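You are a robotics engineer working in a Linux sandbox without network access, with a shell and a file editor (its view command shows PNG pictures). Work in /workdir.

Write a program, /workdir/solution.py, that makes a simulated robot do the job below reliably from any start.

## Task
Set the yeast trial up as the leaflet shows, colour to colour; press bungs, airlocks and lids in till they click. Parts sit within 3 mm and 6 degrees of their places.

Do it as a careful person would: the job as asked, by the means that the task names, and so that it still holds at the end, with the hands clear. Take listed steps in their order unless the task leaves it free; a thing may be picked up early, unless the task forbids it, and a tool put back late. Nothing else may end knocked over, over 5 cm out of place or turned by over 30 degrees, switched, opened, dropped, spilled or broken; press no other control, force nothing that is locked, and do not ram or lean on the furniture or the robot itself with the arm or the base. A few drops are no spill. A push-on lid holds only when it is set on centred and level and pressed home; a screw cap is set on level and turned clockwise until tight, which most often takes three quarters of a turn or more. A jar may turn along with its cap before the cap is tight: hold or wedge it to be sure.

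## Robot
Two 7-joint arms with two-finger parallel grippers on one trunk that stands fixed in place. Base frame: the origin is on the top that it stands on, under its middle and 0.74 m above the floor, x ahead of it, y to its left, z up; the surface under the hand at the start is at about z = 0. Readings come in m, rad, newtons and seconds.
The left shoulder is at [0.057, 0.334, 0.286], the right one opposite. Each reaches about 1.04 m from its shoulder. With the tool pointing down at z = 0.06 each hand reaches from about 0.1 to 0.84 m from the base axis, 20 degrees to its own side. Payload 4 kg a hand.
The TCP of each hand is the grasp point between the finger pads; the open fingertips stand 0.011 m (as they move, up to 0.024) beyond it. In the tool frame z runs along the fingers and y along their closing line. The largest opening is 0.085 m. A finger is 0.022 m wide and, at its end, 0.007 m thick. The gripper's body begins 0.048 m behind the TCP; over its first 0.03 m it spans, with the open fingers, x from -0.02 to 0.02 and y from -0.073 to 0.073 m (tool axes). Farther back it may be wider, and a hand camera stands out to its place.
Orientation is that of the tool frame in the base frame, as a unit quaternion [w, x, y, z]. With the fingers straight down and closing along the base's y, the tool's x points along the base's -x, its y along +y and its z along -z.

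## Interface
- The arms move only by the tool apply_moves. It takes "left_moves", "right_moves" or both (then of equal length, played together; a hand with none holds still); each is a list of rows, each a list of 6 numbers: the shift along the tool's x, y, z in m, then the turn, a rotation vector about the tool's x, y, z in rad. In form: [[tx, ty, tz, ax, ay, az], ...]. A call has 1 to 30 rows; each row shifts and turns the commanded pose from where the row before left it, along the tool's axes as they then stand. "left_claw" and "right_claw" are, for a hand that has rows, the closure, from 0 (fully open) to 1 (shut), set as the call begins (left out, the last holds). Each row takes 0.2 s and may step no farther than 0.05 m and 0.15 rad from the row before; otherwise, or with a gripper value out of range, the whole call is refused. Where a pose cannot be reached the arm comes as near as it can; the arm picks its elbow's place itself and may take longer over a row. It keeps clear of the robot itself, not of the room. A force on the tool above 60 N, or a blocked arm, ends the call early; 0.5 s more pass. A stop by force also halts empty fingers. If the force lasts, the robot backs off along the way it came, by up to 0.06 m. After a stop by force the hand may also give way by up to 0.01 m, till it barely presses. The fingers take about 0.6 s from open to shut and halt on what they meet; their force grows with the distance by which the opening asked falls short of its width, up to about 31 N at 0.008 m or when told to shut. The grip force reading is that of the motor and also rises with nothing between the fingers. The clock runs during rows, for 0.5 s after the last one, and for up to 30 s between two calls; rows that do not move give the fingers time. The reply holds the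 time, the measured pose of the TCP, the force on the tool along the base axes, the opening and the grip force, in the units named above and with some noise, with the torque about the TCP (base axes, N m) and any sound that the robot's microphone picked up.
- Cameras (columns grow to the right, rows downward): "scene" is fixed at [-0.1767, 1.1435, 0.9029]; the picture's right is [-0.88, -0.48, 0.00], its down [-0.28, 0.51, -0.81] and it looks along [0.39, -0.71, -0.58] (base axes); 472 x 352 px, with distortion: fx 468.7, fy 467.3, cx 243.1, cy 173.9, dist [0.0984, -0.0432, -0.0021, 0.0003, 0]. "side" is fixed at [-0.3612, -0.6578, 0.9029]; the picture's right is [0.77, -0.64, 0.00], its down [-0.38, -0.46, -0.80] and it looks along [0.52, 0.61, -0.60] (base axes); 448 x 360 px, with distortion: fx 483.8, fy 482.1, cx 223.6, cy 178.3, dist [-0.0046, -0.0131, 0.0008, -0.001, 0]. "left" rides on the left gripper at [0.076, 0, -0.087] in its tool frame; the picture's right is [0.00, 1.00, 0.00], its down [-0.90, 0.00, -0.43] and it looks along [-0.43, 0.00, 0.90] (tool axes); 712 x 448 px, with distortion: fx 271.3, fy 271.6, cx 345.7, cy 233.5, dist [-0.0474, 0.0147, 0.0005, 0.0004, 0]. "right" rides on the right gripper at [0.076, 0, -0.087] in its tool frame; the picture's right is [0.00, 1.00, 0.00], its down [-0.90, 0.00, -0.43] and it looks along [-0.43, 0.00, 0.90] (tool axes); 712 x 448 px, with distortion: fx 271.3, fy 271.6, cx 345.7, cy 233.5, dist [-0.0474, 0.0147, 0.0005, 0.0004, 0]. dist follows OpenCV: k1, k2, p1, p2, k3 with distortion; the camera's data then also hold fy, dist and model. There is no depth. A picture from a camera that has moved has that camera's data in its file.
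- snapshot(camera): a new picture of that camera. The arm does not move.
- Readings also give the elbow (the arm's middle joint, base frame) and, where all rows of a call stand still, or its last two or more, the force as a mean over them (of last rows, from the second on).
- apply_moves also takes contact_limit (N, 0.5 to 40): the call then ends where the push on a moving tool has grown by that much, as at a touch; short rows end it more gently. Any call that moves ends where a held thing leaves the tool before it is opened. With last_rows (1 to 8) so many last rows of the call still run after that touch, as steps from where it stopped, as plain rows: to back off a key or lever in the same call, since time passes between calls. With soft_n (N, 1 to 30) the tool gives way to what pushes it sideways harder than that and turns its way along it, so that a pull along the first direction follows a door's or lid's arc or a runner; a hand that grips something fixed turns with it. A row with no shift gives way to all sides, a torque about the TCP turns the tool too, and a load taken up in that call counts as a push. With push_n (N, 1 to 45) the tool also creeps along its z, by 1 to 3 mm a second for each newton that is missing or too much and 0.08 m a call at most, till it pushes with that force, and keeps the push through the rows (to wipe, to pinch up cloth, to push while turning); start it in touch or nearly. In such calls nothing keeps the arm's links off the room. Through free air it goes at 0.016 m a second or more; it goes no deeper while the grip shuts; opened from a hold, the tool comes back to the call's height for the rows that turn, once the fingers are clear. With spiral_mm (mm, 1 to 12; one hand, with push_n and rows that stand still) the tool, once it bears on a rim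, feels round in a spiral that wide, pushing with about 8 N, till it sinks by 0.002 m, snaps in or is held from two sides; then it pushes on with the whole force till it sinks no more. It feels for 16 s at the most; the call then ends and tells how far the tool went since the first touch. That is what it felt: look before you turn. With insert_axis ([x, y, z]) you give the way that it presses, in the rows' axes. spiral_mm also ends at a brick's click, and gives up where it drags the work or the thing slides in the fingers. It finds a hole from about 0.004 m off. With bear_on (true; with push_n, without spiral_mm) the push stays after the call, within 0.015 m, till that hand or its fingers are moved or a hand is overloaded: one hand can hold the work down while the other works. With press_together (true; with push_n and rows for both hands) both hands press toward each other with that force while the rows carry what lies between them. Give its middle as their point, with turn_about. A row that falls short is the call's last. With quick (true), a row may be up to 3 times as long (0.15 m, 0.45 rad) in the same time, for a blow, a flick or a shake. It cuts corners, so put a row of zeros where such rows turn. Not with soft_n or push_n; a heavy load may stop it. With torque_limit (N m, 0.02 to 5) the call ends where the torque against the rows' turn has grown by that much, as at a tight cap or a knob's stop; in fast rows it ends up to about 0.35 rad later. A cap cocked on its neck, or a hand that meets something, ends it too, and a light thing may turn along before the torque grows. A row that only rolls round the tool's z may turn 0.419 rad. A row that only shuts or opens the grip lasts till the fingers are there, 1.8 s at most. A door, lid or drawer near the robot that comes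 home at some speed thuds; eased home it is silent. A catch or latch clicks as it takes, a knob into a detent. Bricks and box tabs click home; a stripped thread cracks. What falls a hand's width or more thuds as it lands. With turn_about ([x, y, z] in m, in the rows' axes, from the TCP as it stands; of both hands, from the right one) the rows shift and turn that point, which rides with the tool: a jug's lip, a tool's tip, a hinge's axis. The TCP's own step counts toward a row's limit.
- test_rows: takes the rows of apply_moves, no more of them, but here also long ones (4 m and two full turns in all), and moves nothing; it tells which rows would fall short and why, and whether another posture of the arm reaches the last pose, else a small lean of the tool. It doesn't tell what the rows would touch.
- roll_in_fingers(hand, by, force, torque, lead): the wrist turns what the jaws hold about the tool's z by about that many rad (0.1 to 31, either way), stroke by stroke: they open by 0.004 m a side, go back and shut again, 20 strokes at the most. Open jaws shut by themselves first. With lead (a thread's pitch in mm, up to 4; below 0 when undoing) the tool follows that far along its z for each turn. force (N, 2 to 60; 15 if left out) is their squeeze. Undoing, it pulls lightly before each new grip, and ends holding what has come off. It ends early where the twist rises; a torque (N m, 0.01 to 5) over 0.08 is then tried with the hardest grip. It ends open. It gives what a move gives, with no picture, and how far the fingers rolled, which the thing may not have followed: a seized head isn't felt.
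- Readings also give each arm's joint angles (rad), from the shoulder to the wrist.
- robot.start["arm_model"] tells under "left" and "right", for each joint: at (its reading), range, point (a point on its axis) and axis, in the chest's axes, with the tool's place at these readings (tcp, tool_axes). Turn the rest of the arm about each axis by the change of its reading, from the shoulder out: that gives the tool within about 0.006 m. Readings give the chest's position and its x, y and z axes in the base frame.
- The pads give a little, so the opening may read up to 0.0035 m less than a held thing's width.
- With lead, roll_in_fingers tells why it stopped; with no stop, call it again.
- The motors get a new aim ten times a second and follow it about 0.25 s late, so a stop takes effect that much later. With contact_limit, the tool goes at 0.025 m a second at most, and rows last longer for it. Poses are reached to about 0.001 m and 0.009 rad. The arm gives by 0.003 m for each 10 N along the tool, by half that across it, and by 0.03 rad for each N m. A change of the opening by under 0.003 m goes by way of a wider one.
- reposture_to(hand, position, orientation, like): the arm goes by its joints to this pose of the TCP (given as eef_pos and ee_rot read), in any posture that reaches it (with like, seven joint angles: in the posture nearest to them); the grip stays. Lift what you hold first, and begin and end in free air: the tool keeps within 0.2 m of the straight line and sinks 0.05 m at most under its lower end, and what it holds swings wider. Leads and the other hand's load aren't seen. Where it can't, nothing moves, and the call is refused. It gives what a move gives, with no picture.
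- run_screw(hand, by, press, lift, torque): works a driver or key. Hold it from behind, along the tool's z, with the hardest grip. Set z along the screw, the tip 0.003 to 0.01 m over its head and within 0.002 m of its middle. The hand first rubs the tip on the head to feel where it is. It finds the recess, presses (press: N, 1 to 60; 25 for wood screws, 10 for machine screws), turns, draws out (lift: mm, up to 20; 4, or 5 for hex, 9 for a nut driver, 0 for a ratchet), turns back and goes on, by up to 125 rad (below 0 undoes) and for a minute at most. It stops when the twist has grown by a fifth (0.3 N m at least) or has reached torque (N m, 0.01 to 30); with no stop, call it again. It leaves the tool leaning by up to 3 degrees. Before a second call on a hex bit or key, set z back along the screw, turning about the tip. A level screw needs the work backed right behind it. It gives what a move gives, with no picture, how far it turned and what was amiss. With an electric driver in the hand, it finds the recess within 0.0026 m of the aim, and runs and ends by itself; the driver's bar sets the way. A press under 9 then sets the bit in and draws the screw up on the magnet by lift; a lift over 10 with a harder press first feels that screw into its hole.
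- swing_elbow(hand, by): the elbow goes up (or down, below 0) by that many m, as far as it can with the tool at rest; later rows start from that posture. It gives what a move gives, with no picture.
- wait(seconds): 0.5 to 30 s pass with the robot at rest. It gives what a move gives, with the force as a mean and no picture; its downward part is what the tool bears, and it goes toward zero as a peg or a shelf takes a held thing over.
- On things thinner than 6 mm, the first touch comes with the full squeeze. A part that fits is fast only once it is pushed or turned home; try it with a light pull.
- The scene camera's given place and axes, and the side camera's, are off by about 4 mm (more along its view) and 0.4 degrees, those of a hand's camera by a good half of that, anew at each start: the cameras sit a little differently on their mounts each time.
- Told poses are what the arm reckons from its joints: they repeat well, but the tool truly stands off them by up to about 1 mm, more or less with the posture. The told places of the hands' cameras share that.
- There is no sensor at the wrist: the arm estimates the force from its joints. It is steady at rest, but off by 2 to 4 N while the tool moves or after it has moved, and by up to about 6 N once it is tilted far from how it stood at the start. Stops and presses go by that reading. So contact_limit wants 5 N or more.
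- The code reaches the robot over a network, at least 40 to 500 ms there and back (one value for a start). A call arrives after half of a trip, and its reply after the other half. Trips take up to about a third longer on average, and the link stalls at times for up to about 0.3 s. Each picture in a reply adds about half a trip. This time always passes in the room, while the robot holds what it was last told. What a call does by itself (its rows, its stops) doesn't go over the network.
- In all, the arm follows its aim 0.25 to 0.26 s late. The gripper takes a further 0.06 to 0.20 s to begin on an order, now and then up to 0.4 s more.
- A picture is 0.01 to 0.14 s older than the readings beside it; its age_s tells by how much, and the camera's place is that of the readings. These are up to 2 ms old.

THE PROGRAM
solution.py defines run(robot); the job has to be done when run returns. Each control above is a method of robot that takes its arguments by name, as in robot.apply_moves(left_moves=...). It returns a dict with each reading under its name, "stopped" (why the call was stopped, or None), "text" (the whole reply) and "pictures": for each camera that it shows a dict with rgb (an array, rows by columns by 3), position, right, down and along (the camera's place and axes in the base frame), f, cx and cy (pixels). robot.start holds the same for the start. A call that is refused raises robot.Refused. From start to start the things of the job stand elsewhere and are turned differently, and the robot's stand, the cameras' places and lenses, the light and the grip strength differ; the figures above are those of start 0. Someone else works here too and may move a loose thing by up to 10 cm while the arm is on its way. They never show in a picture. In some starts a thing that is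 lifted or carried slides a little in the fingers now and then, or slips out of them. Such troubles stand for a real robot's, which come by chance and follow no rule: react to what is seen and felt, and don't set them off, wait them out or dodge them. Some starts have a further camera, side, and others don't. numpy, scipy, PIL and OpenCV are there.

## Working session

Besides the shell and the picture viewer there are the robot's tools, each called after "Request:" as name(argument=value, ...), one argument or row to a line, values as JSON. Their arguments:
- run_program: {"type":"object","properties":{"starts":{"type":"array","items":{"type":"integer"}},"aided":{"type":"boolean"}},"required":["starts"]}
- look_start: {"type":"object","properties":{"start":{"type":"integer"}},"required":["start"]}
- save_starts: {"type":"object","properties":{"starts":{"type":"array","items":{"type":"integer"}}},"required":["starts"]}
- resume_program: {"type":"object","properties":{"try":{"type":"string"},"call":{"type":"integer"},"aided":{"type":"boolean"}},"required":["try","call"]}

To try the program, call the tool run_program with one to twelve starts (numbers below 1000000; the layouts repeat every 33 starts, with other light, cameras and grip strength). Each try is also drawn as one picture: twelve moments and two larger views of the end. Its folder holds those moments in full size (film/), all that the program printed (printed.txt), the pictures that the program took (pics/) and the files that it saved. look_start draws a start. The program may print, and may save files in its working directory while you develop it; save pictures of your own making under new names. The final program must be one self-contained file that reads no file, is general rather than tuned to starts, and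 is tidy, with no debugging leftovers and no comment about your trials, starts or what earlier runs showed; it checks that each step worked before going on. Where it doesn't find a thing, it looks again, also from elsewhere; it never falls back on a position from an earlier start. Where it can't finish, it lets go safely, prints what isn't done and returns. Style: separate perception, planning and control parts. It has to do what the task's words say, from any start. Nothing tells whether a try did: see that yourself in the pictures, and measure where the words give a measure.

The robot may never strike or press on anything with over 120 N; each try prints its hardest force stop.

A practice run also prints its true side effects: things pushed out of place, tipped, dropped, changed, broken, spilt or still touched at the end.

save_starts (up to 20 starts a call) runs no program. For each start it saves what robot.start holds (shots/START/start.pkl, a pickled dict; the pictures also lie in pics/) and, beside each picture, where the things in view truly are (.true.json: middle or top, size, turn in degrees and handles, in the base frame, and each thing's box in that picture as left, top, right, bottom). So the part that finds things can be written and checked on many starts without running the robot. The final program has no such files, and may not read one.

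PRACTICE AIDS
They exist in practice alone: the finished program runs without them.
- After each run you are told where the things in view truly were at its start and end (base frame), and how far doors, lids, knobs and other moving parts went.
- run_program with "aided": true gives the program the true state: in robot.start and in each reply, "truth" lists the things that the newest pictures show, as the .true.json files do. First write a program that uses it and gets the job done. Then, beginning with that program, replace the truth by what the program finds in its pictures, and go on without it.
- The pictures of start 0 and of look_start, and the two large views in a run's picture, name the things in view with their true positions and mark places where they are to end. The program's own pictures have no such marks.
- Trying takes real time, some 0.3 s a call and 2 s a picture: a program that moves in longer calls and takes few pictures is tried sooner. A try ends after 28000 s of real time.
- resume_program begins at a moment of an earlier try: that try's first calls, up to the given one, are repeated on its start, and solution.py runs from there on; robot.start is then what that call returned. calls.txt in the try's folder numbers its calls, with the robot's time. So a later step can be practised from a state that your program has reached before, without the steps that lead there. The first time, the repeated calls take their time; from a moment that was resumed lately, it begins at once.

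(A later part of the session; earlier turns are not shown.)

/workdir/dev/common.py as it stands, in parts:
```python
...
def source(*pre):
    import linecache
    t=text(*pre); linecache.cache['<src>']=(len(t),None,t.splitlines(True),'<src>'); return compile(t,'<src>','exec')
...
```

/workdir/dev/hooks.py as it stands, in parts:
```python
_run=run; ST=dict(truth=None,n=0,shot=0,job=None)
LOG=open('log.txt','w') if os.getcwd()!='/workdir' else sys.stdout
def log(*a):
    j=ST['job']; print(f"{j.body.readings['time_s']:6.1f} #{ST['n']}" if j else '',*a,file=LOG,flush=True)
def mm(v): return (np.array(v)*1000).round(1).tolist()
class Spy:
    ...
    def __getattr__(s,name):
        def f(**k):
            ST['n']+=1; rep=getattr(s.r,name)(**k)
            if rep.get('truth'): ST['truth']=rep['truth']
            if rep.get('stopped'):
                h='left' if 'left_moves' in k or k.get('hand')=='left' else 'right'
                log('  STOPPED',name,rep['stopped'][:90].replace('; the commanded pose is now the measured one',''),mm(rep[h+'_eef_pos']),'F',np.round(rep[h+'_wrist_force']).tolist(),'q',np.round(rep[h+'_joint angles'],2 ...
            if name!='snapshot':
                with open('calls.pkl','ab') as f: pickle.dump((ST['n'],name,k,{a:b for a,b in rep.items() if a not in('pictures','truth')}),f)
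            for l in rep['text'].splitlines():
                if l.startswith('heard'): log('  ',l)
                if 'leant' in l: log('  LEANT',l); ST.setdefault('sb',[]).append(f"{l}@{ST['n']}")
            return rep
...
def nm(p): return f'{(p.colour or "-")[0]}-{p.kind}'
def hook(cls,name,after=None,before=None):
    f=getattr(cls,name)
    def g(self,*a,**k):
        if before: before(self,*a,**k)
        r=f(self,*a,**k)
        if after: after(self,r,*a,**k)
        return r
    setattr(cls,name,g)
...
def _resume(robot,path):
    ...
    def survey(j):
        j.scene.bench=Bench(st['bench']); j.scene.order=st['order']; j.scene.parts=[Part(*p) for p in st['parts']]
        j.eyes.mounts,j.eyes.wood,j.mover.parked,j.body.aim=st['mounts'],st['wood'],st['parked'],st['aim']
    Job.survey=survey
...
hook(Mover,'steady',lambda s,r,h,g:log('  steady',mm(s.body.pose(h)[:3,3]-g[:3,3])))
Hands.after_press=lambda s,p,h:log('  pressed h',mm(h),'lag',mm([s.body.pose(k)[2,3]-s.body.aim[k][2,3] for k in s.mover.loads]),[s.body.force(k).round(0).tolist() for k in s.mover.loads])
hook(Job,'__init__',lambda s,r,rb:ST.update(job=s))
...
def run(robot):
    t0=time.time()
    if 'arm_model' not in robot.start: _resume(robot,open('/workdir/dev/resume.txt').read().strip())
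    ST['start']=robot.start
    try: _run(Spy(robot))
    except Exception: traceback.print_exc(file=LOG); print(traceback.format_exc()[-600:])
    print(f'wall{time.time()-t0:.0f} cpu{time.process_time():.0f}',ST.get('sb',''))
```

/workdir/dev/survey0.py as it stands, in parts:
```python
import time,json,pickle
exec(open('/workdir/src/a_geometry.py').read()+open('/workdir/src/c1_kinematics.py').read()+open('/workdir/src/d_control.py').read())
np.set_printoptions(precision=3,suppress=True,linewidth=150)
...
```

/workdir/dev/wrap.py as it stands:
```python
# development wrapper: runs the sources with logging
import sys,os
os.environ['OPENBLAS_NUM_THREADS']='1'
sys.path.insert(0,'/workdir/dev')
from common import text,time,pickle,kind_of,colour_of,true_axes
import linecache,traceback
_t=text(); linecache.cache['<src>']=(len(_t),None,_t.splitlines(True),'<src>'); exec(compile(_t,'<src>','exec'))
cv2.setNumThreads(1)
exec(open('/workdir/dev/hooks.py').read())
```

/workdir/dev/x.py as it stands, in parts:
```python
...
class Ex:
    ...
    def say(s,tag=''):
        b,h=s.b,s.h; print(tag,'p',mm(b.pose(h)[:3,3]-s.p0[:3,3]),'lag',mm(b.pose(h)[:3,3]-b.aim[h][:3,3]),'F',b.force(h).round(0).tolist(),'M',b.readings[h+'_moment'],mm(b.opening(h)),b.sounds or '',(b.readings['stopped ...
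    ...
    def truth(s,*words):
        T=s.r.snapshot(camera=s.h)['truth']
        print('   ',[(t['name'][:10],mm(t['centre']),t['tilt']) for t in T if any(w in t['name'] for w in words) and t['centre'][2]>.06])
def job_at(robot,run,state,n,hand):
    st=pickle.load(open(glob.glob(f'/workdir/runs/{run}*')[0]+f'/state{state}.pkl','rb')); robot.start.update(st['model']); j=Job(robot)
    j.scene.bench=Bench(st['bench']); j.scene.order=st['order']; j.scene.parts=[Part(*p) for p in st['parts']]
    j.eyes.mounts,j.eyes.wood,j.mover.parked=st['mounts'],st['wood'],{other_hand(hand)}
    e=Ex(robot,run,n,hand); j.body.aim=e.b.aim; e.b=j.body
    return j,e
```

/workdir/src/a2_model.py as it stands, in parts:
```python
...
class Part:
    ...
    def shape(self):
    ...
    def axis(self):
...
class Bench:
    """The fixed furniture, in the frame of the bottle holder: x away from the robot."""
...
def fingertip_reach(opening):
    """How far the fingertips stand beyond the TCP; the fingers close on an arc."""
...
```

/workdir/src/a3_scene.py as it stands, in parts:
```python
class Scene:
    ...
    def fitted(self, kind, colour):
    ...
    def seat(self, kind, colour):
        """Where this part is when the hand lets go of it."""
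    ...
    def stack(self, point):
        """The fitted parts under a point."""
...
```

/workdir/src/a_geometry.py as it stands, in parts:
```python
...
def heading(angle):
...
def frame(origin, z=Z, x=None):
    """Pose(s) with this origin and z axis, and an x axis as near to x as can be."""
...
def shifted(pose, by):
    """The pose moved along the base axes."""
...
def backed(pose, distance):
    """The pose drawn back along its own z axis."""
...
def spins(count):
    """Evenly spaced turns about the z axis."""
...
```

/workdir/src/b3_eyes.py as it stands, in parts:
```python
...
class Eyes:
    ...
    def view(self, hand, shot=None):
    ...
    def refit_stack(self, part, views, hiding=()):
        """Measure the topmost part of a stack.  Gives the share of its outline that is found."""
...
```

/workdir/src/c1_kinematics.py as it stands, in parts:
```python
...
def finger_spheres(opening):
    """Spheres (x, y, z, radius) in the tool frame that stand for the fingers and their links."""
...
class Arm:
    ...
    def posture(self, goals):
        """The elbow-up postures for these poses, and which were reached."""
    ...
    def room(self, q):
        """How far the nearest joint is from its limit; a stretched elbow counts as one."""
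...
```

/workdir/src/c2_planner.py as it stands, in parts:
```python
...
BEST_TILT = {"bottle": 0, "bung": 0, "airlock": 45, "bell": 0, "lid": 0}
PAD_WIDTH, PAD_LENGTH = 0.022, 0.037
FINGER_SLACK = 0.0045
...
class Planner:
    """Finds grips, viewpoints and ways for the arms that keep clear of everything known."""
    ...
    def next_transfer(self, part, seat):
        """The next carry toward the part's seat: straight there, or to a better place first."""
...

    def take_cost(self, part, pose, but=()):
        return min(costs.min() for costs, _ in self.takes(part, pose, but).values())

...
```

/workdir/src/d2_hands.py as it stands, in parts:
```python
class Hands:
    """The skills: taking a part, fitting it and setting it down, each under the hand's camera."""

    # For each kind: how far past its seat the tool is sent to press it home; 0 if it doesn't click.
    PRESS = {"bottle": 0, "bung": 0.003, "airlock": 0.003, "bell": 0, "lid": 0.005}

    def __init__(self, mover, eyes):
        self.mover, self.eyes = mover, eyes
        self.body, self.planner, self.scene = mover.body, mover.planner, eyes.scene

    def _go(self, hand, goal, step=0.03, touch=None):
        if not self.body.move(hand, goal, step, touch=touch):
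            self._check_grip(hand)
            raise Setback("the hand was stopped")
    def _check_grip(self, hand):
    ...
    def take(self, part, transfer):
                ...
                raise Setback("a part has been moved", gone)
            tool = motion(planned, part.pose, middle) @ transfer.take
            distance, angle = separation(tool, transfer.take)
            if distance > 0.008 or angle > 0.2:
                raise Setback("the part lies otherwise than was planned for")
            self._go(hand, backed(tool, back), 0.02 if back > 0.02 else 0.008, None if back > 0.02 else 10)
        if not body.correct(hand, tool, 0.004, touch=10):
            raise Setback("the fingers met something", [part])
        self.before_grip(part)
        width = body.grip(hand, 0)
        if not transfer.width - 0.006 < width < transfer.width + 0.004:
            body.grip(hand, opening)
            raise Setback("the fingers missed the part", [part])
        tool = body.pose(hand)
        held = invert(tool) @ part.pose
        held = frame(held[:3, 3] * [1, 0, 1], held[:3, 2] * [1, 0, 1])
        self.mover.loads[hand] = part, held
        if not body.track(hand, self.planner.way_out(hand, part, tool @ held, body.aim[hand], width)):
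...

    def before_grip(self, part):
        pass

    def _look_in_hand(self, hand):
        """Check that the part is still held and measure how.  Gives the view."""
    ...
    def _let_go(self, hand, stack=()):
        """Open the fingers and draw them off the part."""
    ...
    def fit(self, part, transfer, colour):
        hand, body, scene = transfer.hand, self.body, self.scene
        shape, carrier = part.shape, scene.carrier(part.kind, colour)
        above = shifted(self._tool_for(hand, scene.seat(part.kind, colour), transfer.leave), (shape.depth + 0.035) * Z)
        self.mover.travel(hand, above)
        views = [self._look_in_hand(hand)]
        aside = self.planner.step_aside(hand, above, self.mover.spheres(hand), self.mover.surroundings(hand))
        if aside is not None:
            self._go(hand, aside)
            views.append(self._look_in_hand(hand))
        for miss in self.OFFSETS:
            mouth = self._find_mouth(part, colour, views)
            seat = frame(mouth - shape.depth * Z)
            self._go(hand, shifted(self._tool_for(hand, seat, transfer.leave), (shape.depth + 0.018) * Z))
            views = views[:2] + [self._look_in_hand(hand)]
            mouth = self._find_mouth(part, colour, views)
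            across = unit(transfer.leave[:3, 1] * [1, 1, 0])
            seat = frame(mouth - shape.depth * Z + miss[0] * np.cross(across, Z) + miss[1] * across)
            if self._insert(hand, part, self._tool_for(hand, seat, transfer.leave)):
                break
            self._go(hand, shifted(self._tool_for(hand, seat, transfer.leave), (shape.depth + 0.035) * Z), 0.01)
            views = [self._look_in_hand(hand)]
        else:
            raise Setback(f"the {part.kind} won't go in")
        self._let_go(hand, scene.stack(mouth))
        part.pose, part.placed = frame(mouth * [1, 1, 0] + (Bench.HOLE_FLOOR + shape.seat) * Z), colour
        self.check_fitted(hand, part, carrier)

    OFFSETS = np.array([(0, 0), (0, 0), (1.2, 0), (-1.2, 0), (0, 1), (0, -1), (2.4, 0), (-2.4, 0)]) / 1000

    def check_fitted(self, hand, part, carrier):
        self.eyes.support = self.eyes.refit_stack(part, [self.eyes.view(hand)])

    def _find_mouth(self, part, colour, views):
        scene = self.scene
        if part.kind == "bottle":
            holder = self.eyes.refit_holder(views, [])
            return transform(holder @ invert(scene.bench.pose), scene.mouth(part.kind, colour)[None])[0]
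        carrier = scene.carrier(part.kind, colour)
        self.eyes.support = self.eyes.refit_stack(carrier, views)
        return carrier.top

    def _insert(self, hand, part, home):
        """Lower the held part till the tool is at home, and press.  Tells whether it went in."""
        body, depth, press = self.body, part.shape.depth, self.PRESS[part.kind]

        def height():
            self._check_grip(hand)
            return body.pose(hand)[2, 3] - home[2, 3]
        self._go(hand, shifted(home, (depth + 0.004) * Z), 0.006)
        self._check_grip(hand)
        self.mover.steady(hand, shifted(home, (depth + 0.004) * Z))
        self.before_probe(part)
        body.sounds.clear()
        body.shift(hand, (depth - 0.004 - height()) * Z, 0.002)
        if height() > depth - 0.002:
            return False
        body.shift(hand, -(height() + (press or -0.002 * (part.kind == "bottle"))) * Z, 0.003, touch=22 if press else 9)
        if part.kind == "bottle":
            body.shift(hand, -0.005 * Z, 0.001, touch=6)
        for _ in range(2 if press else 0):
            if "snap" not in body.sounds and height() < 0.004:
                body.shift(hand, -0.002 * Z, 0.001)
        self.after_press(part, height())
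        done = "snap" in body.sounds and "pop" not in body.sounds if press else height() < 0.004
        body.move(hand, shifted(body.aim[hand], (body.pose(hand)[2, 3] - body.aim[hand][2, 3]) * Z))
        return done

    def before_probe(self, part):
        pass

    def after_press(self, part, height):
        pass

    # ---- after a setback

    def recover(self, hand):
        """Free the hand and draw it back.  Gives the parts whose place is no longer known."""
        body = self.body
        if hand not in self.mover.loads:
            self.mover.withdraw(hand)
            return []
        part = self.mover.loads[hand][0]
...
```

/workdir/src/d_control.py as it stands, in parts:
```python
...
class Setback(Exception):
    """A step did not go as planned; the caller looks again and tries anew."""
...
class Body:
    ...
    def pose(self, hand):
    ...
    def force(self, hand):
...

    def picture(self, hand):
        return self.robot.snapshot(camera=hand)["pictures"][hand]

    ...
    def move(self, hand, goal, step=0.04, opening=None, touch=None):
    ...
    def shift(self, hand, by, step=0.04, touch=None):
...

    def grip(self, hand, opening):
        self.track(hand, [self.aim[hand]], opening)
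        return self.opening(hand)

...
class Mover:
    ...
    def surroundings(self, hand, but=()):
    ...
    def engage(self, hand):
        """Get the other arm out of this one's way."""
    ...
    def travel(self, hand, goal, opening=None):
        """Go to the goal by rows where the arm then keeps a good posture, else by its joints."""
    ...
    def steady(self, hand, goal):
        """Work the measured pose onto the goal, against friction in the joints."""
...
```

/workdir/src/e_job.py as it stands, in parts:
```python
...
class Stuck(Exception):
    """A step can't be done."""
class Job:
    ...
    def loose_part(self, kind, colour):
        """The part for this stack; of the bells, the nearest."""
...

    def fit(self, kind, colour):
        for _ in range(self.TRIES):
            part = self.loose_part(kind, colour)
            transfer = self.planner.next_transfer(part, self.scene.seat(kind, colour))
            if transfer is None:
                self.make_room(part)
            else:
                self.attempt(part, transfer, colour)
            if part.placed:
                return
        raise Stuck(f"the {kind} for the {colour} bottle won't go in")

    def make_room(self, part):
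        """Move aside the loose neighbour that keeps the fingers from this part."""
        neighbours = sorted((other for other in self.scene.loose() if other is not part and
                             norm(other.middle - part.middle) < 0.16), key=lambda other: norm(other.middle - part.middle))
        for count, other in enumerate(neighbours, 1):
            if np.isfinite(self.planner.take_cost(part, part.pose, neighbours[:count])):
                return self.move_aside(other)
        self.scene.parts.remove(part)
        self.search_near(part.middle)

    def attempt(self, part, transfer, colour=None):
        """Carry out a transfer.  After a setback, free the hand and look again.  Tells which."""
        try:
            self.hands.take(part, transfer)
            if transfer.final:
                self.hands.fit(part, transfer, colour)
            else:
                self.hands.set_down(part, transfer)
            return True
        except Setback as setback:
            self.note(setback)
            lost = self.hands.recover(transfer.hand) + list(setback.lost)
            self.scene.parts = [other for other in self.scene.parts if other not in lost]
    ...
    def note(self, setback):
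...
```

```bash
cd /workdir && cat > solution.py <<'EOF'
exec(open('/workdir/dev/x.py').read())
def run(robot):
    h='right'; j,e=job_at(robot,'015_start1',189,211,h); b=e.b; S=j.scene; P=j.planner
    a=[p for p in S.parts if (p.kind,p.colour)==('airlock','yellow')][0]; a.pose=frame([.3505,-.1215,.149]); a.placed='yellow'
    b.grip(h,.055); b.move(h,backed(b.aim[h],.07),.02)
    def step(f,n,tag):
        for k in range(n):
            f(k); p=bool(b.sounds)
            if p or k==n-1: e.say(f'{tag}{k+1}')
            if p: return True
    best=None
    for yaw in np.radians(np.arange(0,360,15)):
      for tilt in (1.0,1.2,1.35):
        for sg in (1,-1):
          z=np.sin(tilt)*heading(yaw)-np.cos(tilt)*Z; g=frame(np.array([.3505,-.1215,.167])-z*(fingertip_reach(.027)-.003),z,sg*Z)
          W=np.array([g,backed(g,.08)]); q,ok=P.arms[h].posture(W)
          if ok.all():
              gap=P.gap(h,q,np.vstack([HAND_SPHERES,finger_spheres(.05)]),P.surroundings(h,S.stack(a.middle))).min()+.01*tilt+.01*min(P.arms[h].room(q).min(),.4)
              if best is None or gap>best[0]: best=gap,g,yaw,tilt,sg
    print(best[0],best[2:]); g=best[1]
    j.mover.travel(h,backed(g,.08),.05); b.move(h,g,.015); b.grip(h,0); e.p0=g; e.say('grip'); e.truth('yellow')
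    if step(lambda k:b.shift(h,[0,0,-.0015]),7,'bung'): return e.truth('yellow')
    b.move(h,shifted(g,.028*Z),.005); e.truth('yellow'); b.move(h,g,.004)
    step(lambda k:b.shift(h,[0,0,-.0015]),7,'again'); e.truth('yellow')
    b.move(h,shifted(g,.008*Z),.004); e.truth('yellow')
EOF
cat runs/019_start1/printed.txt | cut -c1-200 | head
```

```text
top9 p [0.5, 0.3, -1.1] lag [0.5, 0.3, 10.4] F [-3.0, -2.0, 26.0] M [-0.23, -0.09, 0.05] 22.2  
    [('yellow-lab', [351.0, -121.0, 87.0], 0), ('yellow bun', [351.0, -121.0, 154.0], 0), ('yellow-foo', [351.0, -120.0, 193.0], 0)]
Traceback (most recent call last):
  File "solution.py", line 16, in run
    j.mover.travel(h,backed(g,.08),.05); b.move(h,g,.015); b.grip(h,0); e.p0=g; e.say('grip'); e.truth('yellow')
    ~~~~~~~~~~~~~~^^^^^^^^^^^^^^^^^^^^^
```

Request:
resume_program(
  try="015_start1",
  call=211,
  aided=true,
)

```text
start 1: the program ran to its end; ended at 355 s after 29 calls; force stops 0; side effects: trial lock yellow is still touched; picture: runs/020_start1/film.png
truly, at the start (base frame, m): red-labelled trial bottle middle [0.488, 0.268, 0.068], turned 103.0 degrees; airlock bell middle [0.476, -0.523, 0.018], turned -33.0 degrees; yellow-labelled trial bottle middle [0.256, 0.133, 0.08], turned 82.0 degrees; airlock bell middle [0.275, -0.371, 0.03], turned 47.0 degrees; blue-labelled trial bottle middle [0.168, 0.102, 0.08], turned 105.0 degrees; airlock bell middle [0.439, -0.317, 0.03], turned -28.0 degrees; red bung middle [0.27, 0.015, 0.027], turned 9.0 degrees; red-footed airlock middle [0.344, -0.354, 0.028], turned -128.0 degrees; red airlock lid middle [0.231, -0.201, 0.019], turned 52.0 degrees; yellow bung middle [0.283, 0.273, 0.027], turned -99.0 degrees; yellow-footed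 airlock middle [0.197, -0.141, 0.028], turned 23.0 degrees; yellow airlock lid middle [0.433, -0.417, 0.019], turned -53.0 degrees; blue bung middle [0.39, 0.35, 0.015], turned 123.0 degrees; blue-footed airlock middle [0.209, -0.528, 0.028], turned 170.0 degrees; blue airlock lid middle [0.171, -0.293, 0.019], turned 50.0 degrees; yeast trial leaflet middle [0.584, -0.127, 0.233], turned -88.0 degrees
truly, at the end (base frame, m): red-labelled trial bottle middle [0.349, -0.029, 0.088], turned 58.0 degrees; airlock bell middle [0.476, -0.523, 0.018], turned -33.0 degrees; yellow-labelled trial bottle middle [0.351, -0.121, 0.088], turned 53.0 degrees; airlock bell middle [0.275, -0.371, 0.03], turned 47.0 degrees; blue-labelled trial bottle middle [0.349, -0.211, 0.088], turned 45.0 degrees; airlock bell middle [0.439, -0.317, 0.03], turned -28.0 degrees; red bung middle [0.349, -0.029, 0.154], turned 39.0 degrees; red-footed airlock middle [0.346, -0.352, 0.028], turned -128.0 degrees; red airlock lid middle [0.231, -0.201, 0.019], turned 52.0 degrees; yellow bung middle [0.349, -0.121, 0.161], turned -129.0 degrees; yellow-footed airlock middle [0.35, -0.121, 0.2], turned -158.0 degrees; yellow airlock lid middle [0.433, -0.417, 0.019], turned -53.0 degrees; blue bung middle [0.349, -0.211, 0.154], turned 64.0 degrees; blue-footed airlock middle [0.212, -0.528, 0.028], turned 170.0 degrees; blue airlock lid middle [0.171, -0.293, 0.019], turned 50.0 degrees; bottle holder middle [0.35, -0.12, 0.031], turned -90.0 degrees
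0.03643585060529192 (np.float64(5.759586531581287), 1.0, -1)
grip p [-0.4, 0.0, -0.0] lag [-0.4, 0.0, -0.0] F [-1.0, -0.0, 0.0] M [-0.19, -0.03, 0.44] 31.6  
    [('yellow-lab', [350.0, -121.0, 88.0], 0), ('yellow bun', [350.0, -121.0, 154.0], 0), ('yellow-foo', [350.0, -122.0, 193.0], 0)]
bung7 p [0.0, -0.1, -0.4] lag [0.0, -0.1, 10.1] F [-3.0, -0.0, 24.0] M [-0.54, -0.13, 0.4] 31.6  
    [('yellow-lab', [351.0, -121.0, 88.0], 0), ('yellow bun', [350.0, -121.0, 182.0], 1), ('yellow-foo', [350.0, -122.0, 221.0], 1)]
again7 p [0.0, 0.4, -0.4] lag [0.0, 0.4, 10.1] F [-5.0, 1.0, 25.0] M [-0.7, -0.58, 0.48] 31.6  
    [('yellow-lab', [351.0, -121.0, 87.0], 0), ('yellow bun', [350.0, -121.0, 154.0], 0), ('yellow-foo', [350.0, -121.0, 193.0], 0)]
    [('yellow-lab', [351.0, -121.0, 88.0], 0), ('yellow bun', [349.0, -121.0, 161.0], 1), ('yellow-foo', [350.0, -121.0, 200.0], 1)]
```

```bash
cd /workdir && python3 - <<'EOF'
s=open('solution.py').read()
s=s.replace("for tilt in (1.0,1.2,1.35):","for tilt in (.8,):")
s=s.replace("g=frame(np.array([.3505,-.1215,.167])-z*(fingertip_reach(.027)-.003),z,sg*Z)","g=frame(np.array([.3502,-.1212,.1665])+.003*heading(yaw)-.011*(np.cos(tilt)*heading(yaw)+np.sin(tilt)*Z)-z*fingertip_reach(.027),z,sg*Z)")
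open('solution.py','w').write(s)
EOF
```

```text
(no output)
```

Request:
resume_program(
  try="015_start1",
  call=211,
  aided=true,
)

```text
start 1: the program ran to its end; ended at 353 s after 28 calls; force stops 0; side effects: trial bung yellow is still touched; picture: runs/021_start1/film.png
truly, at the start (base frame, m): red-labelled trial bottle middle [0.488, 0.268, 0.068], turned 103.0 degrees; airlock bell middle [0.476, -0.523, 0.018], turned -33.0 degrees; yellow-labelled trial bottle middle [0.256, 0.133, 0.08], turned 82.0 degrees; airlock bell middle [0.275, -0.371, 0.03], turned 47.0 degrees; blue-labelled trial bottle middle [0.168, 0.102, 0.08], turned 105.0 degrees; airlock bell middle [0.439, -0.317, 0.03], turned -28.0 degrees; red bung middle [0.27, 0.015, 0.027], turned 9.0 degrees; red-footed airlock middle [0.344, -0.354, 0.028], turned -128.0 degrees; red airlock lid middle [0.231, -0.201, 0.019], turned 52.0 degrees; yellow bung middle [0.283, 0.273, 0.027], turned -99.0 degrees; yellow-footed airlock middle [0.197, -0.141, 0.028], turned 23.0 degrees; yellow airlock lid middle [0.433, -0.417, 0.019], turned -53.0 degrees; blue bung middle [0.39, 0.35, 0.015], turned 123.0 degrees; blue-footed airlock middle [0.209, -0.528, 0.028], turned 170.0 degrees; blue airlock lid middle [0.171, -0.293, 0.019], turned 50.0 degrees; yeast trial leaflet middle [0.584, -0.127, 0.233], turned -88.0 degrees
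truly, at the end (base frame, m): red-labelled trial bottle middle [0.349, -0.029, 0.088], turned 58.0 degrees; airlock bell middle [0.476, -0.523, 0.018], turned -33.0 degrees; yellow-labelled trial bottle middle [0.349, -0.121, 0.097], turned 55.0 degrees; airlock bell middle [0.275, -0.371, 0.03], turned 47.0 degrees; blue-labelled trial bottle middle [0.349, -0.211, 0.088], turned 45.0 degrees; airlock bell middle [0.439, -0.317, 0.03], turned -28.0 degrees; red bung middle [0.349, -0.029, 0.154], turned 39.0 degrees; red-footed airlock middle [0.346, -0.352, 0.028], turned -128.0 degrees; red airlock lid middle [0.231, -0.201, 0.019], turned 52.0 degrees; yellow bung middle [0.349, -0.121, 0.164], turned -127.0 degrees; yellow-footed airlock middle [0.349, -0.122, 0.203], turned -156.0 degrees; yellow airlock lid middle [0.433, -0.417, 0.019], turned -53.0 degrees; blue bung middle [0.349, -0.211, 0.154], turned 64.0 degrees; blue-footed airlock middle [0.212, -0.528, 0.028], turned 170.0 degrees; blue airlock lid middle [0.171, -0.293, 0.019], turned 50.0 degrees; bottle holder middle [0.35, -0.12, 0.031], turned -90.0 degrees
0.039867394837355324 (np.float64(6.021385919380437), 0.8, 1)
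grip p [-0.2, 0.4, 0.2] lag [-0.2, 0.4, 0.2] F [-1.0, 1.0, -1.0] M [-0.38, -0.08, 0.25] 26.5 ['snap'] 
    [('yellow-lab', [350.0, -121.0, 88.0], 0), ('yellow bun', [350.0, -121.0, 154.0], 0), ('yellow-foo', [350.0, -122.0, 193.0], 0)]
bung7 p [-0.0, 1.1, -1.0] lag [-0.0, 1.1, 9.5] F [-3.0, 2.0, 21.0] M [-0.68, -0.57, 0.02] 26.5  
    [('yellow-lab', [350.0, -121.0, 117.0], 0), ('yellow bun', [350.0, -121.0, 183.0], 0), ('yellow-foo', [350.0, -121.0, 222.0], 0)]
again7 p [-1.0, 0.8, -1.1] lag [-1.0, 0.8, 9.4] F [-4.0, 0.0, 18.0] M [-0.24, -0.67, 0.37] 26.1  
    [('yellow-lab', [350.0, -121.0, 87.0], 0), ('yellow bun', [350.0, -121.0, 154.0], 0), ('yellow-foo', [350.0, -121.0, 193.0], 0)]
    [('yellow-lab', [349.0, -121.0, 97.0], 0), ('yellow bun', [349.0, -121.0, 164.0], 0), ('yellow-foo', [349.0, -122.0, 203.0], 0)]
```

```bash
cd /workdir && python3 - <<'EOF'
import re
s=open('src/d2_hands.py').read()
s=s.replace('''    # For each kind: how far past its seat the tool is sent to press it home; 0 if it doesn't click.
    PRESS = {"bottle": 0, "bung": 0.003, "airlock": 0.003, "bell": 0, "lid": 0.005}
''','''    # For each kind that clicks: how far the arm may give way under the press, and its steps.
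    PRESSES = {"bung": (0.008, 0.002), "airlock": (0.005, 0.0008), "lid": (0.009, 0.0015)}
    # Aims to try, along the fingers and across them, when a part comes down on the rim.
    OFFSETS = np.array([(0, 0), (0, 0), (1.3, 0), (-1.3, 0), (0, 1.2), (0, -1.2)]) / 1000
''')
a=s.index("        self._let_go(hand, scene.stack(mouth))")
b=s.index("    def _find_mouth")
s=s[:a]+'''        self._let_go(hand, scene.stack(mouth))
        part.pose, part.placed = frame(mouth * [1, 1, 0] + (Bench.HOLE_FLOOR + shape.seat) * Z), colour
        self.check_fitted(hand, part, carrier)

    def check_fitted(self, hand, part, carrier):
        self.eyes.support = self.eyes.refit_stack(part, [self.eyes.view(hand)])

'''+s[b:]
a=s.index("    def _insert(")
b=s.index("    # ---- after a setback")
s=s[:a]+'''    def _insert(self, hand, part, home):
        """Lower the held part till the tool is at home, and press.  Tells whether it went in."""
        body, depth = self.body, part.shape.depth

        def height():
            self._check_grip(hand)
            return body.pose(hand)[2, 3] - home[2, 3]

        def lower(to, step, touch=None):
            body.shift(hand, (to - height()) * Z, step, touch)
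            return height() < to + 0.0025
        self._go(hand, shifted(home, (depth + 0.004) * Z), 0.006)
        self._check_grip(hand)
        self.mover.steady(hand, shifted(home, (depth + 0.004) * Z))
        clicks = body.heard("snap")
        went_in = lower(depth - 0.0045, 0.002) and lower(0.003 * (part.kind != "bell"), 0.003, 9)
        if went_in and part.kind == "bottle":
            body.shift(hand, -0.006 * Z, 0.001, touch=6)
        if part.kind in self.PRESSES and height() < 0.007:
            if part.kind == "airlock":    # a hard grip would lever the bung out of the bottle
                body.grip(hand, body.opening(hand) - 0.0032)
            went_in = self._press(hand, part.kind, clicks)
        body.relax(hand)
        return went_in

    def _press(self, hand, kind, clicks):
        """Push down, step by step, till one more click is heard.  Tells whether it was."""
        body, (limit, step) = self.body, self.PRESSES[kind]
        for _ in range(int((limit + 0.007) / step)):
            if body.heard("snap") > clicks or body.lag(hand) > limit:
                break
            body.shift(hand, -step * Z)
        return body.heard("snap") > clicks

    def press_again(self, part):
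        """Pinch a fitted part and press it.  Tells whether it clicked."""
        body, clicks = self.body, self.body.heard("snap")
        hand, tool, opening = self.planner.pinch(part)
        if hand is None:
            raise Setback(f"found no way to get at the {part.kind}")
        self.mover.engage(hand)
        self.mover.travel(hand, backed(tool, Planner.HOVER), opening)
        planned = part.pose
        self.eyes.refit_stack(part, [self.eyes.view(hand)])
        tool = shifted(tool, (part.pose - planned)[:3, 3] * [1, 1, 0])
        self._go(hand, tool, 0.015)
        body.grip(hand, 2 * part.shape.radius - 0.004)
        clicked = self._press(hand, part.kind, clicks)
        body.relax(hand)
        body.grip(hand, opening)
        self._go(hand, backed(body.aim[hand], 0.075), 0.02)
        return clicked

'''+s[b:]
open('src/d2_hands.py','w').write(s)

s=open('src/d_control.py').read()
s=s.replace('''    def picture(self, hand):''','''    def lag(self, hand):
        """How far the hand is held up over where it was sent; the arm acts as a spring."""
        return self.pose(hand)[2, 3] - self.aim[hand][2, 3]

    def heard(self, sound):
        return self.sounds.count(sound)

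    def picture(self, hand):''')
s=s.replace('''    def grip(self, hand, opening):''','''    def relax(self, hand):
        if self.lag(hand) > 0.0025:
            self.shift(hand, self.lag(hand) * Z)

    def grip(self, hand, opening):''')
open('src/d_control.py','w').write(s)

s=open('src/c2_planner.py').read()
s=s.replace('''    def take_cost(self''','''    def pinch(self, part):
        """A hand, a tool pose and an opening by which the pads' corners take a fitted part
        from the side, between its carrier and what it carries."""
        height, beyond = PINCHES[part.kind]
        hold = frame(np.zeros(3), -X - Z, X - Z)
        corner = height * Z - beyond * X
        hold = backed(shifted(hold, corner + PAD_WIDTH / 2 * hold[:3, 0]), fingertip_reach(2 * part.shape.radius))
        tools = (frame(part.pose[:3, 3]) @ self.SPINS @ (hold @ spins(2))[:, None]).reshape(-1, 4, 4)
        opening, best, most = 2 * part.shape.radius + 0.022, (None, None), 0.01
        spheres = np.vstack([HAND_SPHERES, finger_spheres(opening)])
        for hand, arm in self.arms.items():
            solids, margins = self.surroundings(hand, self.scene.stack(part.middle)), []
            for back in (0, self.HOVER):
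                postures, reached = arm.posture(backed(tools, back))
                margins += [reached * self.gap(hand, postures, spheres, solids), 0.05 * arm.room(postures)]
            margins = np.min(margins, axis=0)
            if margins.max() > most:
                best, most = (hand, tools[margins.argmax()]), margins.max()
        return *best, opening

    def take_cost(self''')
s=s.replace('''PAD_WIDTH, PAD_LENGTH =''','''# For pressing a fitted part again: how high the pads' front corners are on it, and how far past its axis.
PINCHES = {"bung": (0.0275, 0.003), "airlock": (0.055, 0.01), "lid": (0.012, 0.01)}
PAD_WIDTH, PAD_LENGTH =''')
open('src/c2_planner.py','w').write(s)

s=open('src/e_job.py').read()
a=s.index("    def fit(self, kind, colour):")
b=s.index("    def make_room")
s=s[:a]+'''    def fit(self, kind, colour):
        for _ in range(self.TRIES):
            if self.scene.fitted(kind, colour):
                break
            part = self.loose_part(kind, colour)
            transfer = self.planner.next_transfer(part, self.scene.seat(kind, colour))
            if transfer is None:
                self.make_room(part)
            else:
                self.attempt(part, transfer, colour)
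                self.mend(colour)
        if not self.scene.fitted(kind, colour):
            raise Stuck(f"the {kind} for the {colour} bottle won't go in")

    def open_joints(self):
        """How many of the fitted parts have popped loose and not clicked in again."""
        clicked = sum(bool(part.placed) and part.kind in Hands.PRESSES for part in self.scene.parts)
        return clicked + self.body.heard("pop") - self.body.heard("snap")

    def mend(self, colour):
        """Press home what has popped loose in this stack, from the bottom up."""
        for kind in 2 * list(Hands.PRESSES):
            part = self.scene.fitted(kind, colour)
            if part and self.open_joints() > 0:
                try:
                    self.hands.press_again(part)
                except Setback as setback:
                    self.note(setback)
                    for hand in set(HANDS) - self.mover.parked:
                        self.hands.recover(hand)
        if self.open_joints() > 0:
            raise Stuck(f"a joint of the {colour} stack has come loose")

'''+s[b:]
open('src/e_job.py','w').write(s)

s=open('dev/hooks.py').read()
s=s.replace("""Hands.after_press=lambda s,p,h:log('  pressed h',mm(h),'lag',mm([s.body.pose(k)[2,3]-s.body.aim[k][2,3] for k in s.mover.loads]),[s.body.force(k).round(0).tolist() for k in s.mover.loads])""",
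"""hook(Hands,'_press',lambda s,r,h,k,c:log('  press',k,r,'lag',mm(s.body.lag(h)),'F',s.body.force(h).round(0).tolist(),'w',mm(s.body.opening(h))))
hook(Hands,'press_again',lambda s,r,p:(log('  AGAIN',nm(p),r),ST.setdefault('sb',[]).append(f'again {nm(p)} {r}')))""")
s=s.replace("""            ST['n']+=1; rep=getattr(s.r,name)(**k)""","""            if len(ST.get('sb',[]))>CAP[0] or ST['job'] and ST['job'].body.readings['time_s']>CAP[1]: raise KeyboardInterrupt('dev cap')
            ST['n']+=1; rep=getattr(s.r,name)(**k)""")
s=s.replace("_run=run;","CAP=[8,1500]; _run=run;")
s=s.replace("    except Exception: traceback","    except KeyboardInterrupt: print('CAPPED')\n    except Exception: traceback")
s=s.replace("""        j.eyes.mounts,j.eyes.wood,j.mover.parked,j.body.aim=""","""        j.body.sounds=['snap']*sum(bool(p[3]) and p[0] in Hands.PRESSES for p in st['parts'])
        j.eyes.mounts,j.eyes.wood,j.mover.parked,j.body.aim=""")
open('dev/hooks.py','w').write(s)
s=open('src/d2_hands.py').read()
s=s.replace("        self.before_grip(part)\n","").replace("    def before_grip(self, part):\n        pass\n\n","")
open('src/d2_hands.py','w').write(s)
EOF
cp dev/wrap.py solution.py; echo /workdir/runs/015_start1/state189.pkl > dev/resume.txt; python3 -c "
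import sys; sys.path.insert(0,'dev')
from common import *; exec(source())"; python3 dev/list2.py 2>/dev/null | head -40 | cut -c1-220
```

```text
0 [('bottle', [0.4, 0.13, 0.031], -90.0)]
1 [('yeast ', [0.584, -0.127, 0.233], -88.0)]
2 [('yeast ', [0.637, -0.17, 0.233], -90.0)]
3 [('yeast ', [0.583, -0.032, 0.233], -91.0)]
4 [('yeast ', [0.637, 0.03, 0.233], -90.0)]
5 [('yeast ', [0.635, 0.126, 0.233], -88.0)]
6 [('yeast ', [0.587, 0.13, 0.233], -90.0)]
7 [('yeast ', [0.631, 0.181, 0.233], -90.0)]
8 [('yeast ', [0.643, 0.04, 0.233], -90.0)]
9 [('yeast ', [0.596, -0.024, 0.233], -91.0)]
10 [('yeast ', [0.637, 0.08, 0.233], -93.0)]
11 [('yeast ', [0.638, -0.075, 0.233], -90.0)]
12 [('yeast ', [0.633, 0.04, 0.233], -89.0)]
13 [('yeast ', [0.63, 0.079, 0.233], -91.0)]
14 [('yeast ', [0.637, 0.03, 0.233], -90.0)]
15 [('yeast ', [0.633, 0.041, 0.233], -90.0)]
16 [('yeast ', [0.637, 0.03, 0.233], -90.0)]
17 [('yeast ', [0.59, -0.11, 0.233], -91.0)]
18 [('bottle', [0.4, 0.03, 0.031], -90.0)]
19 [('bottle', [0.4, 0.03, 0.031], -90.0)]
20 [('yeast ', [0.633, 0.174, 0.233], -92.0)]
21 [('yeast ', [0.581, 0.077, 0.233], -89.0)]
22 [('bottle', [0.4, 0.03, 0.031], -90.0)]
23 [('yeast ', [0.637, 0.18, 0.233], -90.0)]
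24 [('bottle', [0.4, 0.08, 0.031], -90.0)]
25 [('yeast ', [0.582, 0.125, 0.233], -89.0)]
26 [('yeast ', [0.577, 0.17, 0.233], -90.0)]
27 [('bottle', [0.4, 0.13, 0.031], -90.0)]
28 [('yeast ', [0.583, 0.076, 0.233], -90.0)]
29 [('yeast ', [0.593, 0.022, 0.233], -89.0)]
30 [('yeast ', [0.589, 0.142, 0.233], -89.0)]
31 [('bottle', [0.4, 0.08, 0.031], -90.0)]
32 [('yeast ', [0.584, 0.179, 0.233], -92.0)]
===== bottle
[((0, 0.068), 4), ((0, 0.08), 75), ((90, 0.028), 20)]
[ 0.157 -0.076  0.028] [0.615 0.714 0.08 ]
===== bell
[((0, 0.018), 18), ((0, 0.03), 76), ((0, 0.068), 4), ((0, 0.08), 75), ((89, 0.01), 5), ((90, 0.028), 20)]
[ 0.099 -0.523  0.01 ] [0.615 0.714 0.08 ]
===== bung
```

Request:
resume_program(
  try="015_start1",
  call=189,
  aided=true,
)

```text
start 1: the program ran to its end; ended at 377 s after 50 calls; force stops 0; side effects: none; picture: runs/022_start1/film.png
truly, at the start (base frame, m): red-labelled trial bottle middle [0.488, 0.268, 0.068], turned 103.0 degrees; airlock bell middle [0.476, -0.523, 0.018], turned -33.0 degrees; yellow-labelled trial bottle middle [0.256, 0.133, 0.08], turned 82.0 degrees; airlock bell middle [0.275, -0.371, 0.03], turned 47.0 degrees; blue-labelled trial bottle middle [0.168, 0.102, 0.08], turned 105.0 degrees; airlock bell middle [0.439, -0.317, 0.03], turned -28.0 degrees; red bung middle [0.27, 0.015, 0.027], turned 9.0 degrees; red-footed airlock middle [0.344, -0.354, 0.028], turned -128.0 degrees; red airlock lid middle [0.231, -0.201, 0.019], turned 52.0 degrees; yellow bung middle [0.283, 0.273, 0.027], turned -99.0 degrees; yellow-footed airlock middle [0.197, -0.141, 0.028], turned 23.0 degrees; yellow airlock lid middle [0.433, -0.417, 0.019], turned -53.0 degrees; blue bung middle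 [0.39, 0.35, 0.015], turned 123.0 degrees; blue-footed airlock middle [0.209, -0.528, 0.028], turned 170.0 degrees; blue airlock lid middle [0.171, -0.293, 0.019], turned 50.0 degrees; yeast trial leaflet middle [0.584, -0.127, 0.233], turned -88.0 degrees
truly, at the end (base frame, m): red-labelled trial bottle middle [0.349, -0.029, 0.088], turned 58.0 degrees; airlock bell middle [0.476, -0.523, 0.018], turned -33.0 degrees; yellow-labelled trial bottle middle [0.35, -0.121, 0.088], turned 54.0 degrees; airlock bell middle [0.275, -0.371, 0.03], turned 47.0 degrees; blue-labelled trial bottle middle [0.349, -0.211, 0.088], turned 45.0 degrees; airlock bell middle [0.439, -0.317, 0.03], turned -28.0 degrees; red bung middle [0.349, -0.029, 0.154], turned 39.0 degrees; red-footed airlock middle [0.346, -0.352, 0.028], turned -128.0 degrees; red airlock lid middle [0.231, -0.201, 0.019], turned 52.0 degrees; yellow bung middle [0.35, -0.121, 0.154], turned -129.0 degrees; yellow-footed airlock middle [0.199, -0.14, 0.028], turned 23.0 degrees; yellow airlock lid middle [0.433, -0.417, 0.019], turned -53.0 degrees; blue bung middle [0.349, -0.211, 0.154], turned 64.0 degrees; blue-footed airlock middle [0.212, -0.528, 0.028], turned 170.0 degrees; blue airlock lid middle [0.171, -0.293, 0.019], turned 50.0 degrees
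truly, parts that move: door lever turns from 0 (shut) to 40 (open) degrees: -0 at the start, -0 to -0 on the way, -0 at the end; door turns from 0 (shut) to 100 (open) degrees: 0 at the start, 0 to 0 on the way, 0 at the end
Giving up: the bottle holder isn't to be seen.
Not done: red bottle, yellow bottle, blue bottle, red bung, yellow bung, blue bung, red airlock, yellow airlock, blue airlock, red bell, yellow bell, blue bell, red lid, yellow lid, blue lid
wall146 cpu3
```

```bash
cd /workdir && sed -i "s/if 'arm_model' not in robot.start: _resume/if robot.start['time_s']>1: _resume/" dev/hooks.py && head -5 runs/022_start1/log.txt | cut -c1-200
```

```text
 295.4 #6   reposture right True
 301.6 #11   reposture right True
 305.7 #14   reposture right True
 306.5 #16 mount right 6 [0.9, -1.0, 0.5] [0.31 0.49]
 326.9 #26   reposture left True
```

Request:
resume_program(
  try="015_start1",
  call=189,
  aided=true,
)

```text
start 1: the program ran to its end; ended at 584 s after 226 calls; force stops 0; side effects: trial bell yellow is still touched; picture: runs/023_start1/film.png
truly, at the start (base frame, m): red-labelled trial bottle middle [0.488, 0.268, 0.068], turned 103.0 degrees; airlock bell middle [0.476, -0.523, 0.018], turned -33.0 degrees; yellow-labelled trial bottle middle [0.256, 0.133, 0.08], turned 82.0 degrees; airlock bell middle [0.275, -0.371, 0.03], turned 47.0 degrees; blue-labelled trial bottle middle [0.168, 0.102, 0.08], turned 105.0 degrees; airlock bell middle [0.439, -0.317, 0.03], turned -28.0 degrees; red bung middle [0.27, 0.015, 0.027], turned 9.0 degrees; red-footed airlock middle [0.344, -0.354, 0.028], turned -128.0 degrees; red airlock lid middle [0.231, -0.201, 0.019], turned 52.0 degrees; yellow bung middle [0.283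, 0.273, 0.027], turned -99.0 degrees; yellow-footed airlock middle [0.197, -0.141, 0.028], turned 23.0 degrees; yellow airlock lid middle [0.433, -0.417, 0.019], turned -53.0 degrees; blue bung middle [0.39, 0.35, 0.015], turned 123.0 degrees; blue-footed airlock middle [0.209, -0.528, 0.028], turned 170.0 degrees; blue airlock lid middle [0.171, -0.293, 0.019], turned 50.0 degrees; yeast trial leaflet middle [0.584, -0.127, 0.233], turned -88.0 degrees
truly, at the end (base frame, m): red-labelled trial bottle middle [0.349, -0.029, 0.088], turned 58.0 degrees; airlock bell middle [0.476, -0.523, 0.018], turned -33.0 degrees; yellow-labelled trial bottle middle [0.35, -0.121, 0.088], turned 54.0 degrees; airlock bell middle [0.351, -0.029, 0.239], turned 5.0 degrees; blue-labelled trial bottle middle [0.349, -0.211, 0.088], turned 45.0 degrees; airlock bell middle [0.349, -0.123, 0.204], turned 163.0 degrees; red bung middle [0.35, -0.029, 0.154], turned 43.0 degrees; red-footed airlock middle [0.353, -0.029, 0.193], turned -1.0 degrees; red airlock lid middle [0.231, -0.201, 0.019], turned 52.0 degrees; yellow bung middle [0.35, -0.121, 0.154], turned -130.0 degrees; yellow-footed airlock middle [0.35, -0.121, 0.193], turned -158.0 degrees; yellow airlock lid middle [0.433, -0.417, 0.019], turned -53.0 degrees; blue bung middle [0.349, -0.211, 0.154], turned 64.0 degrees; blue-footed airlock middle [0.349, -0.211, 0.193], turned 89.0 degrees; blue airlock lid middle [0.171, -0.293, 0.019], turned 50.0 degrees; bottle holder middle [0.35, -0.12, 0.031], turned -90.0 degrees
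truly, parts that move: door lever turns from 0 (shut) to 40 (open) degrees: -0 at the start, -0 to -0 on the way, -0 at the end
CAPPED
wall628 cpu17 ['the arm was stopped on its way@262', 'again b-bung True', 'blocked bell', 'blocked bell', 'blocked bell', 'blocked bell', 'blocked bell', 'blocked bell', 'blocked bell']
```

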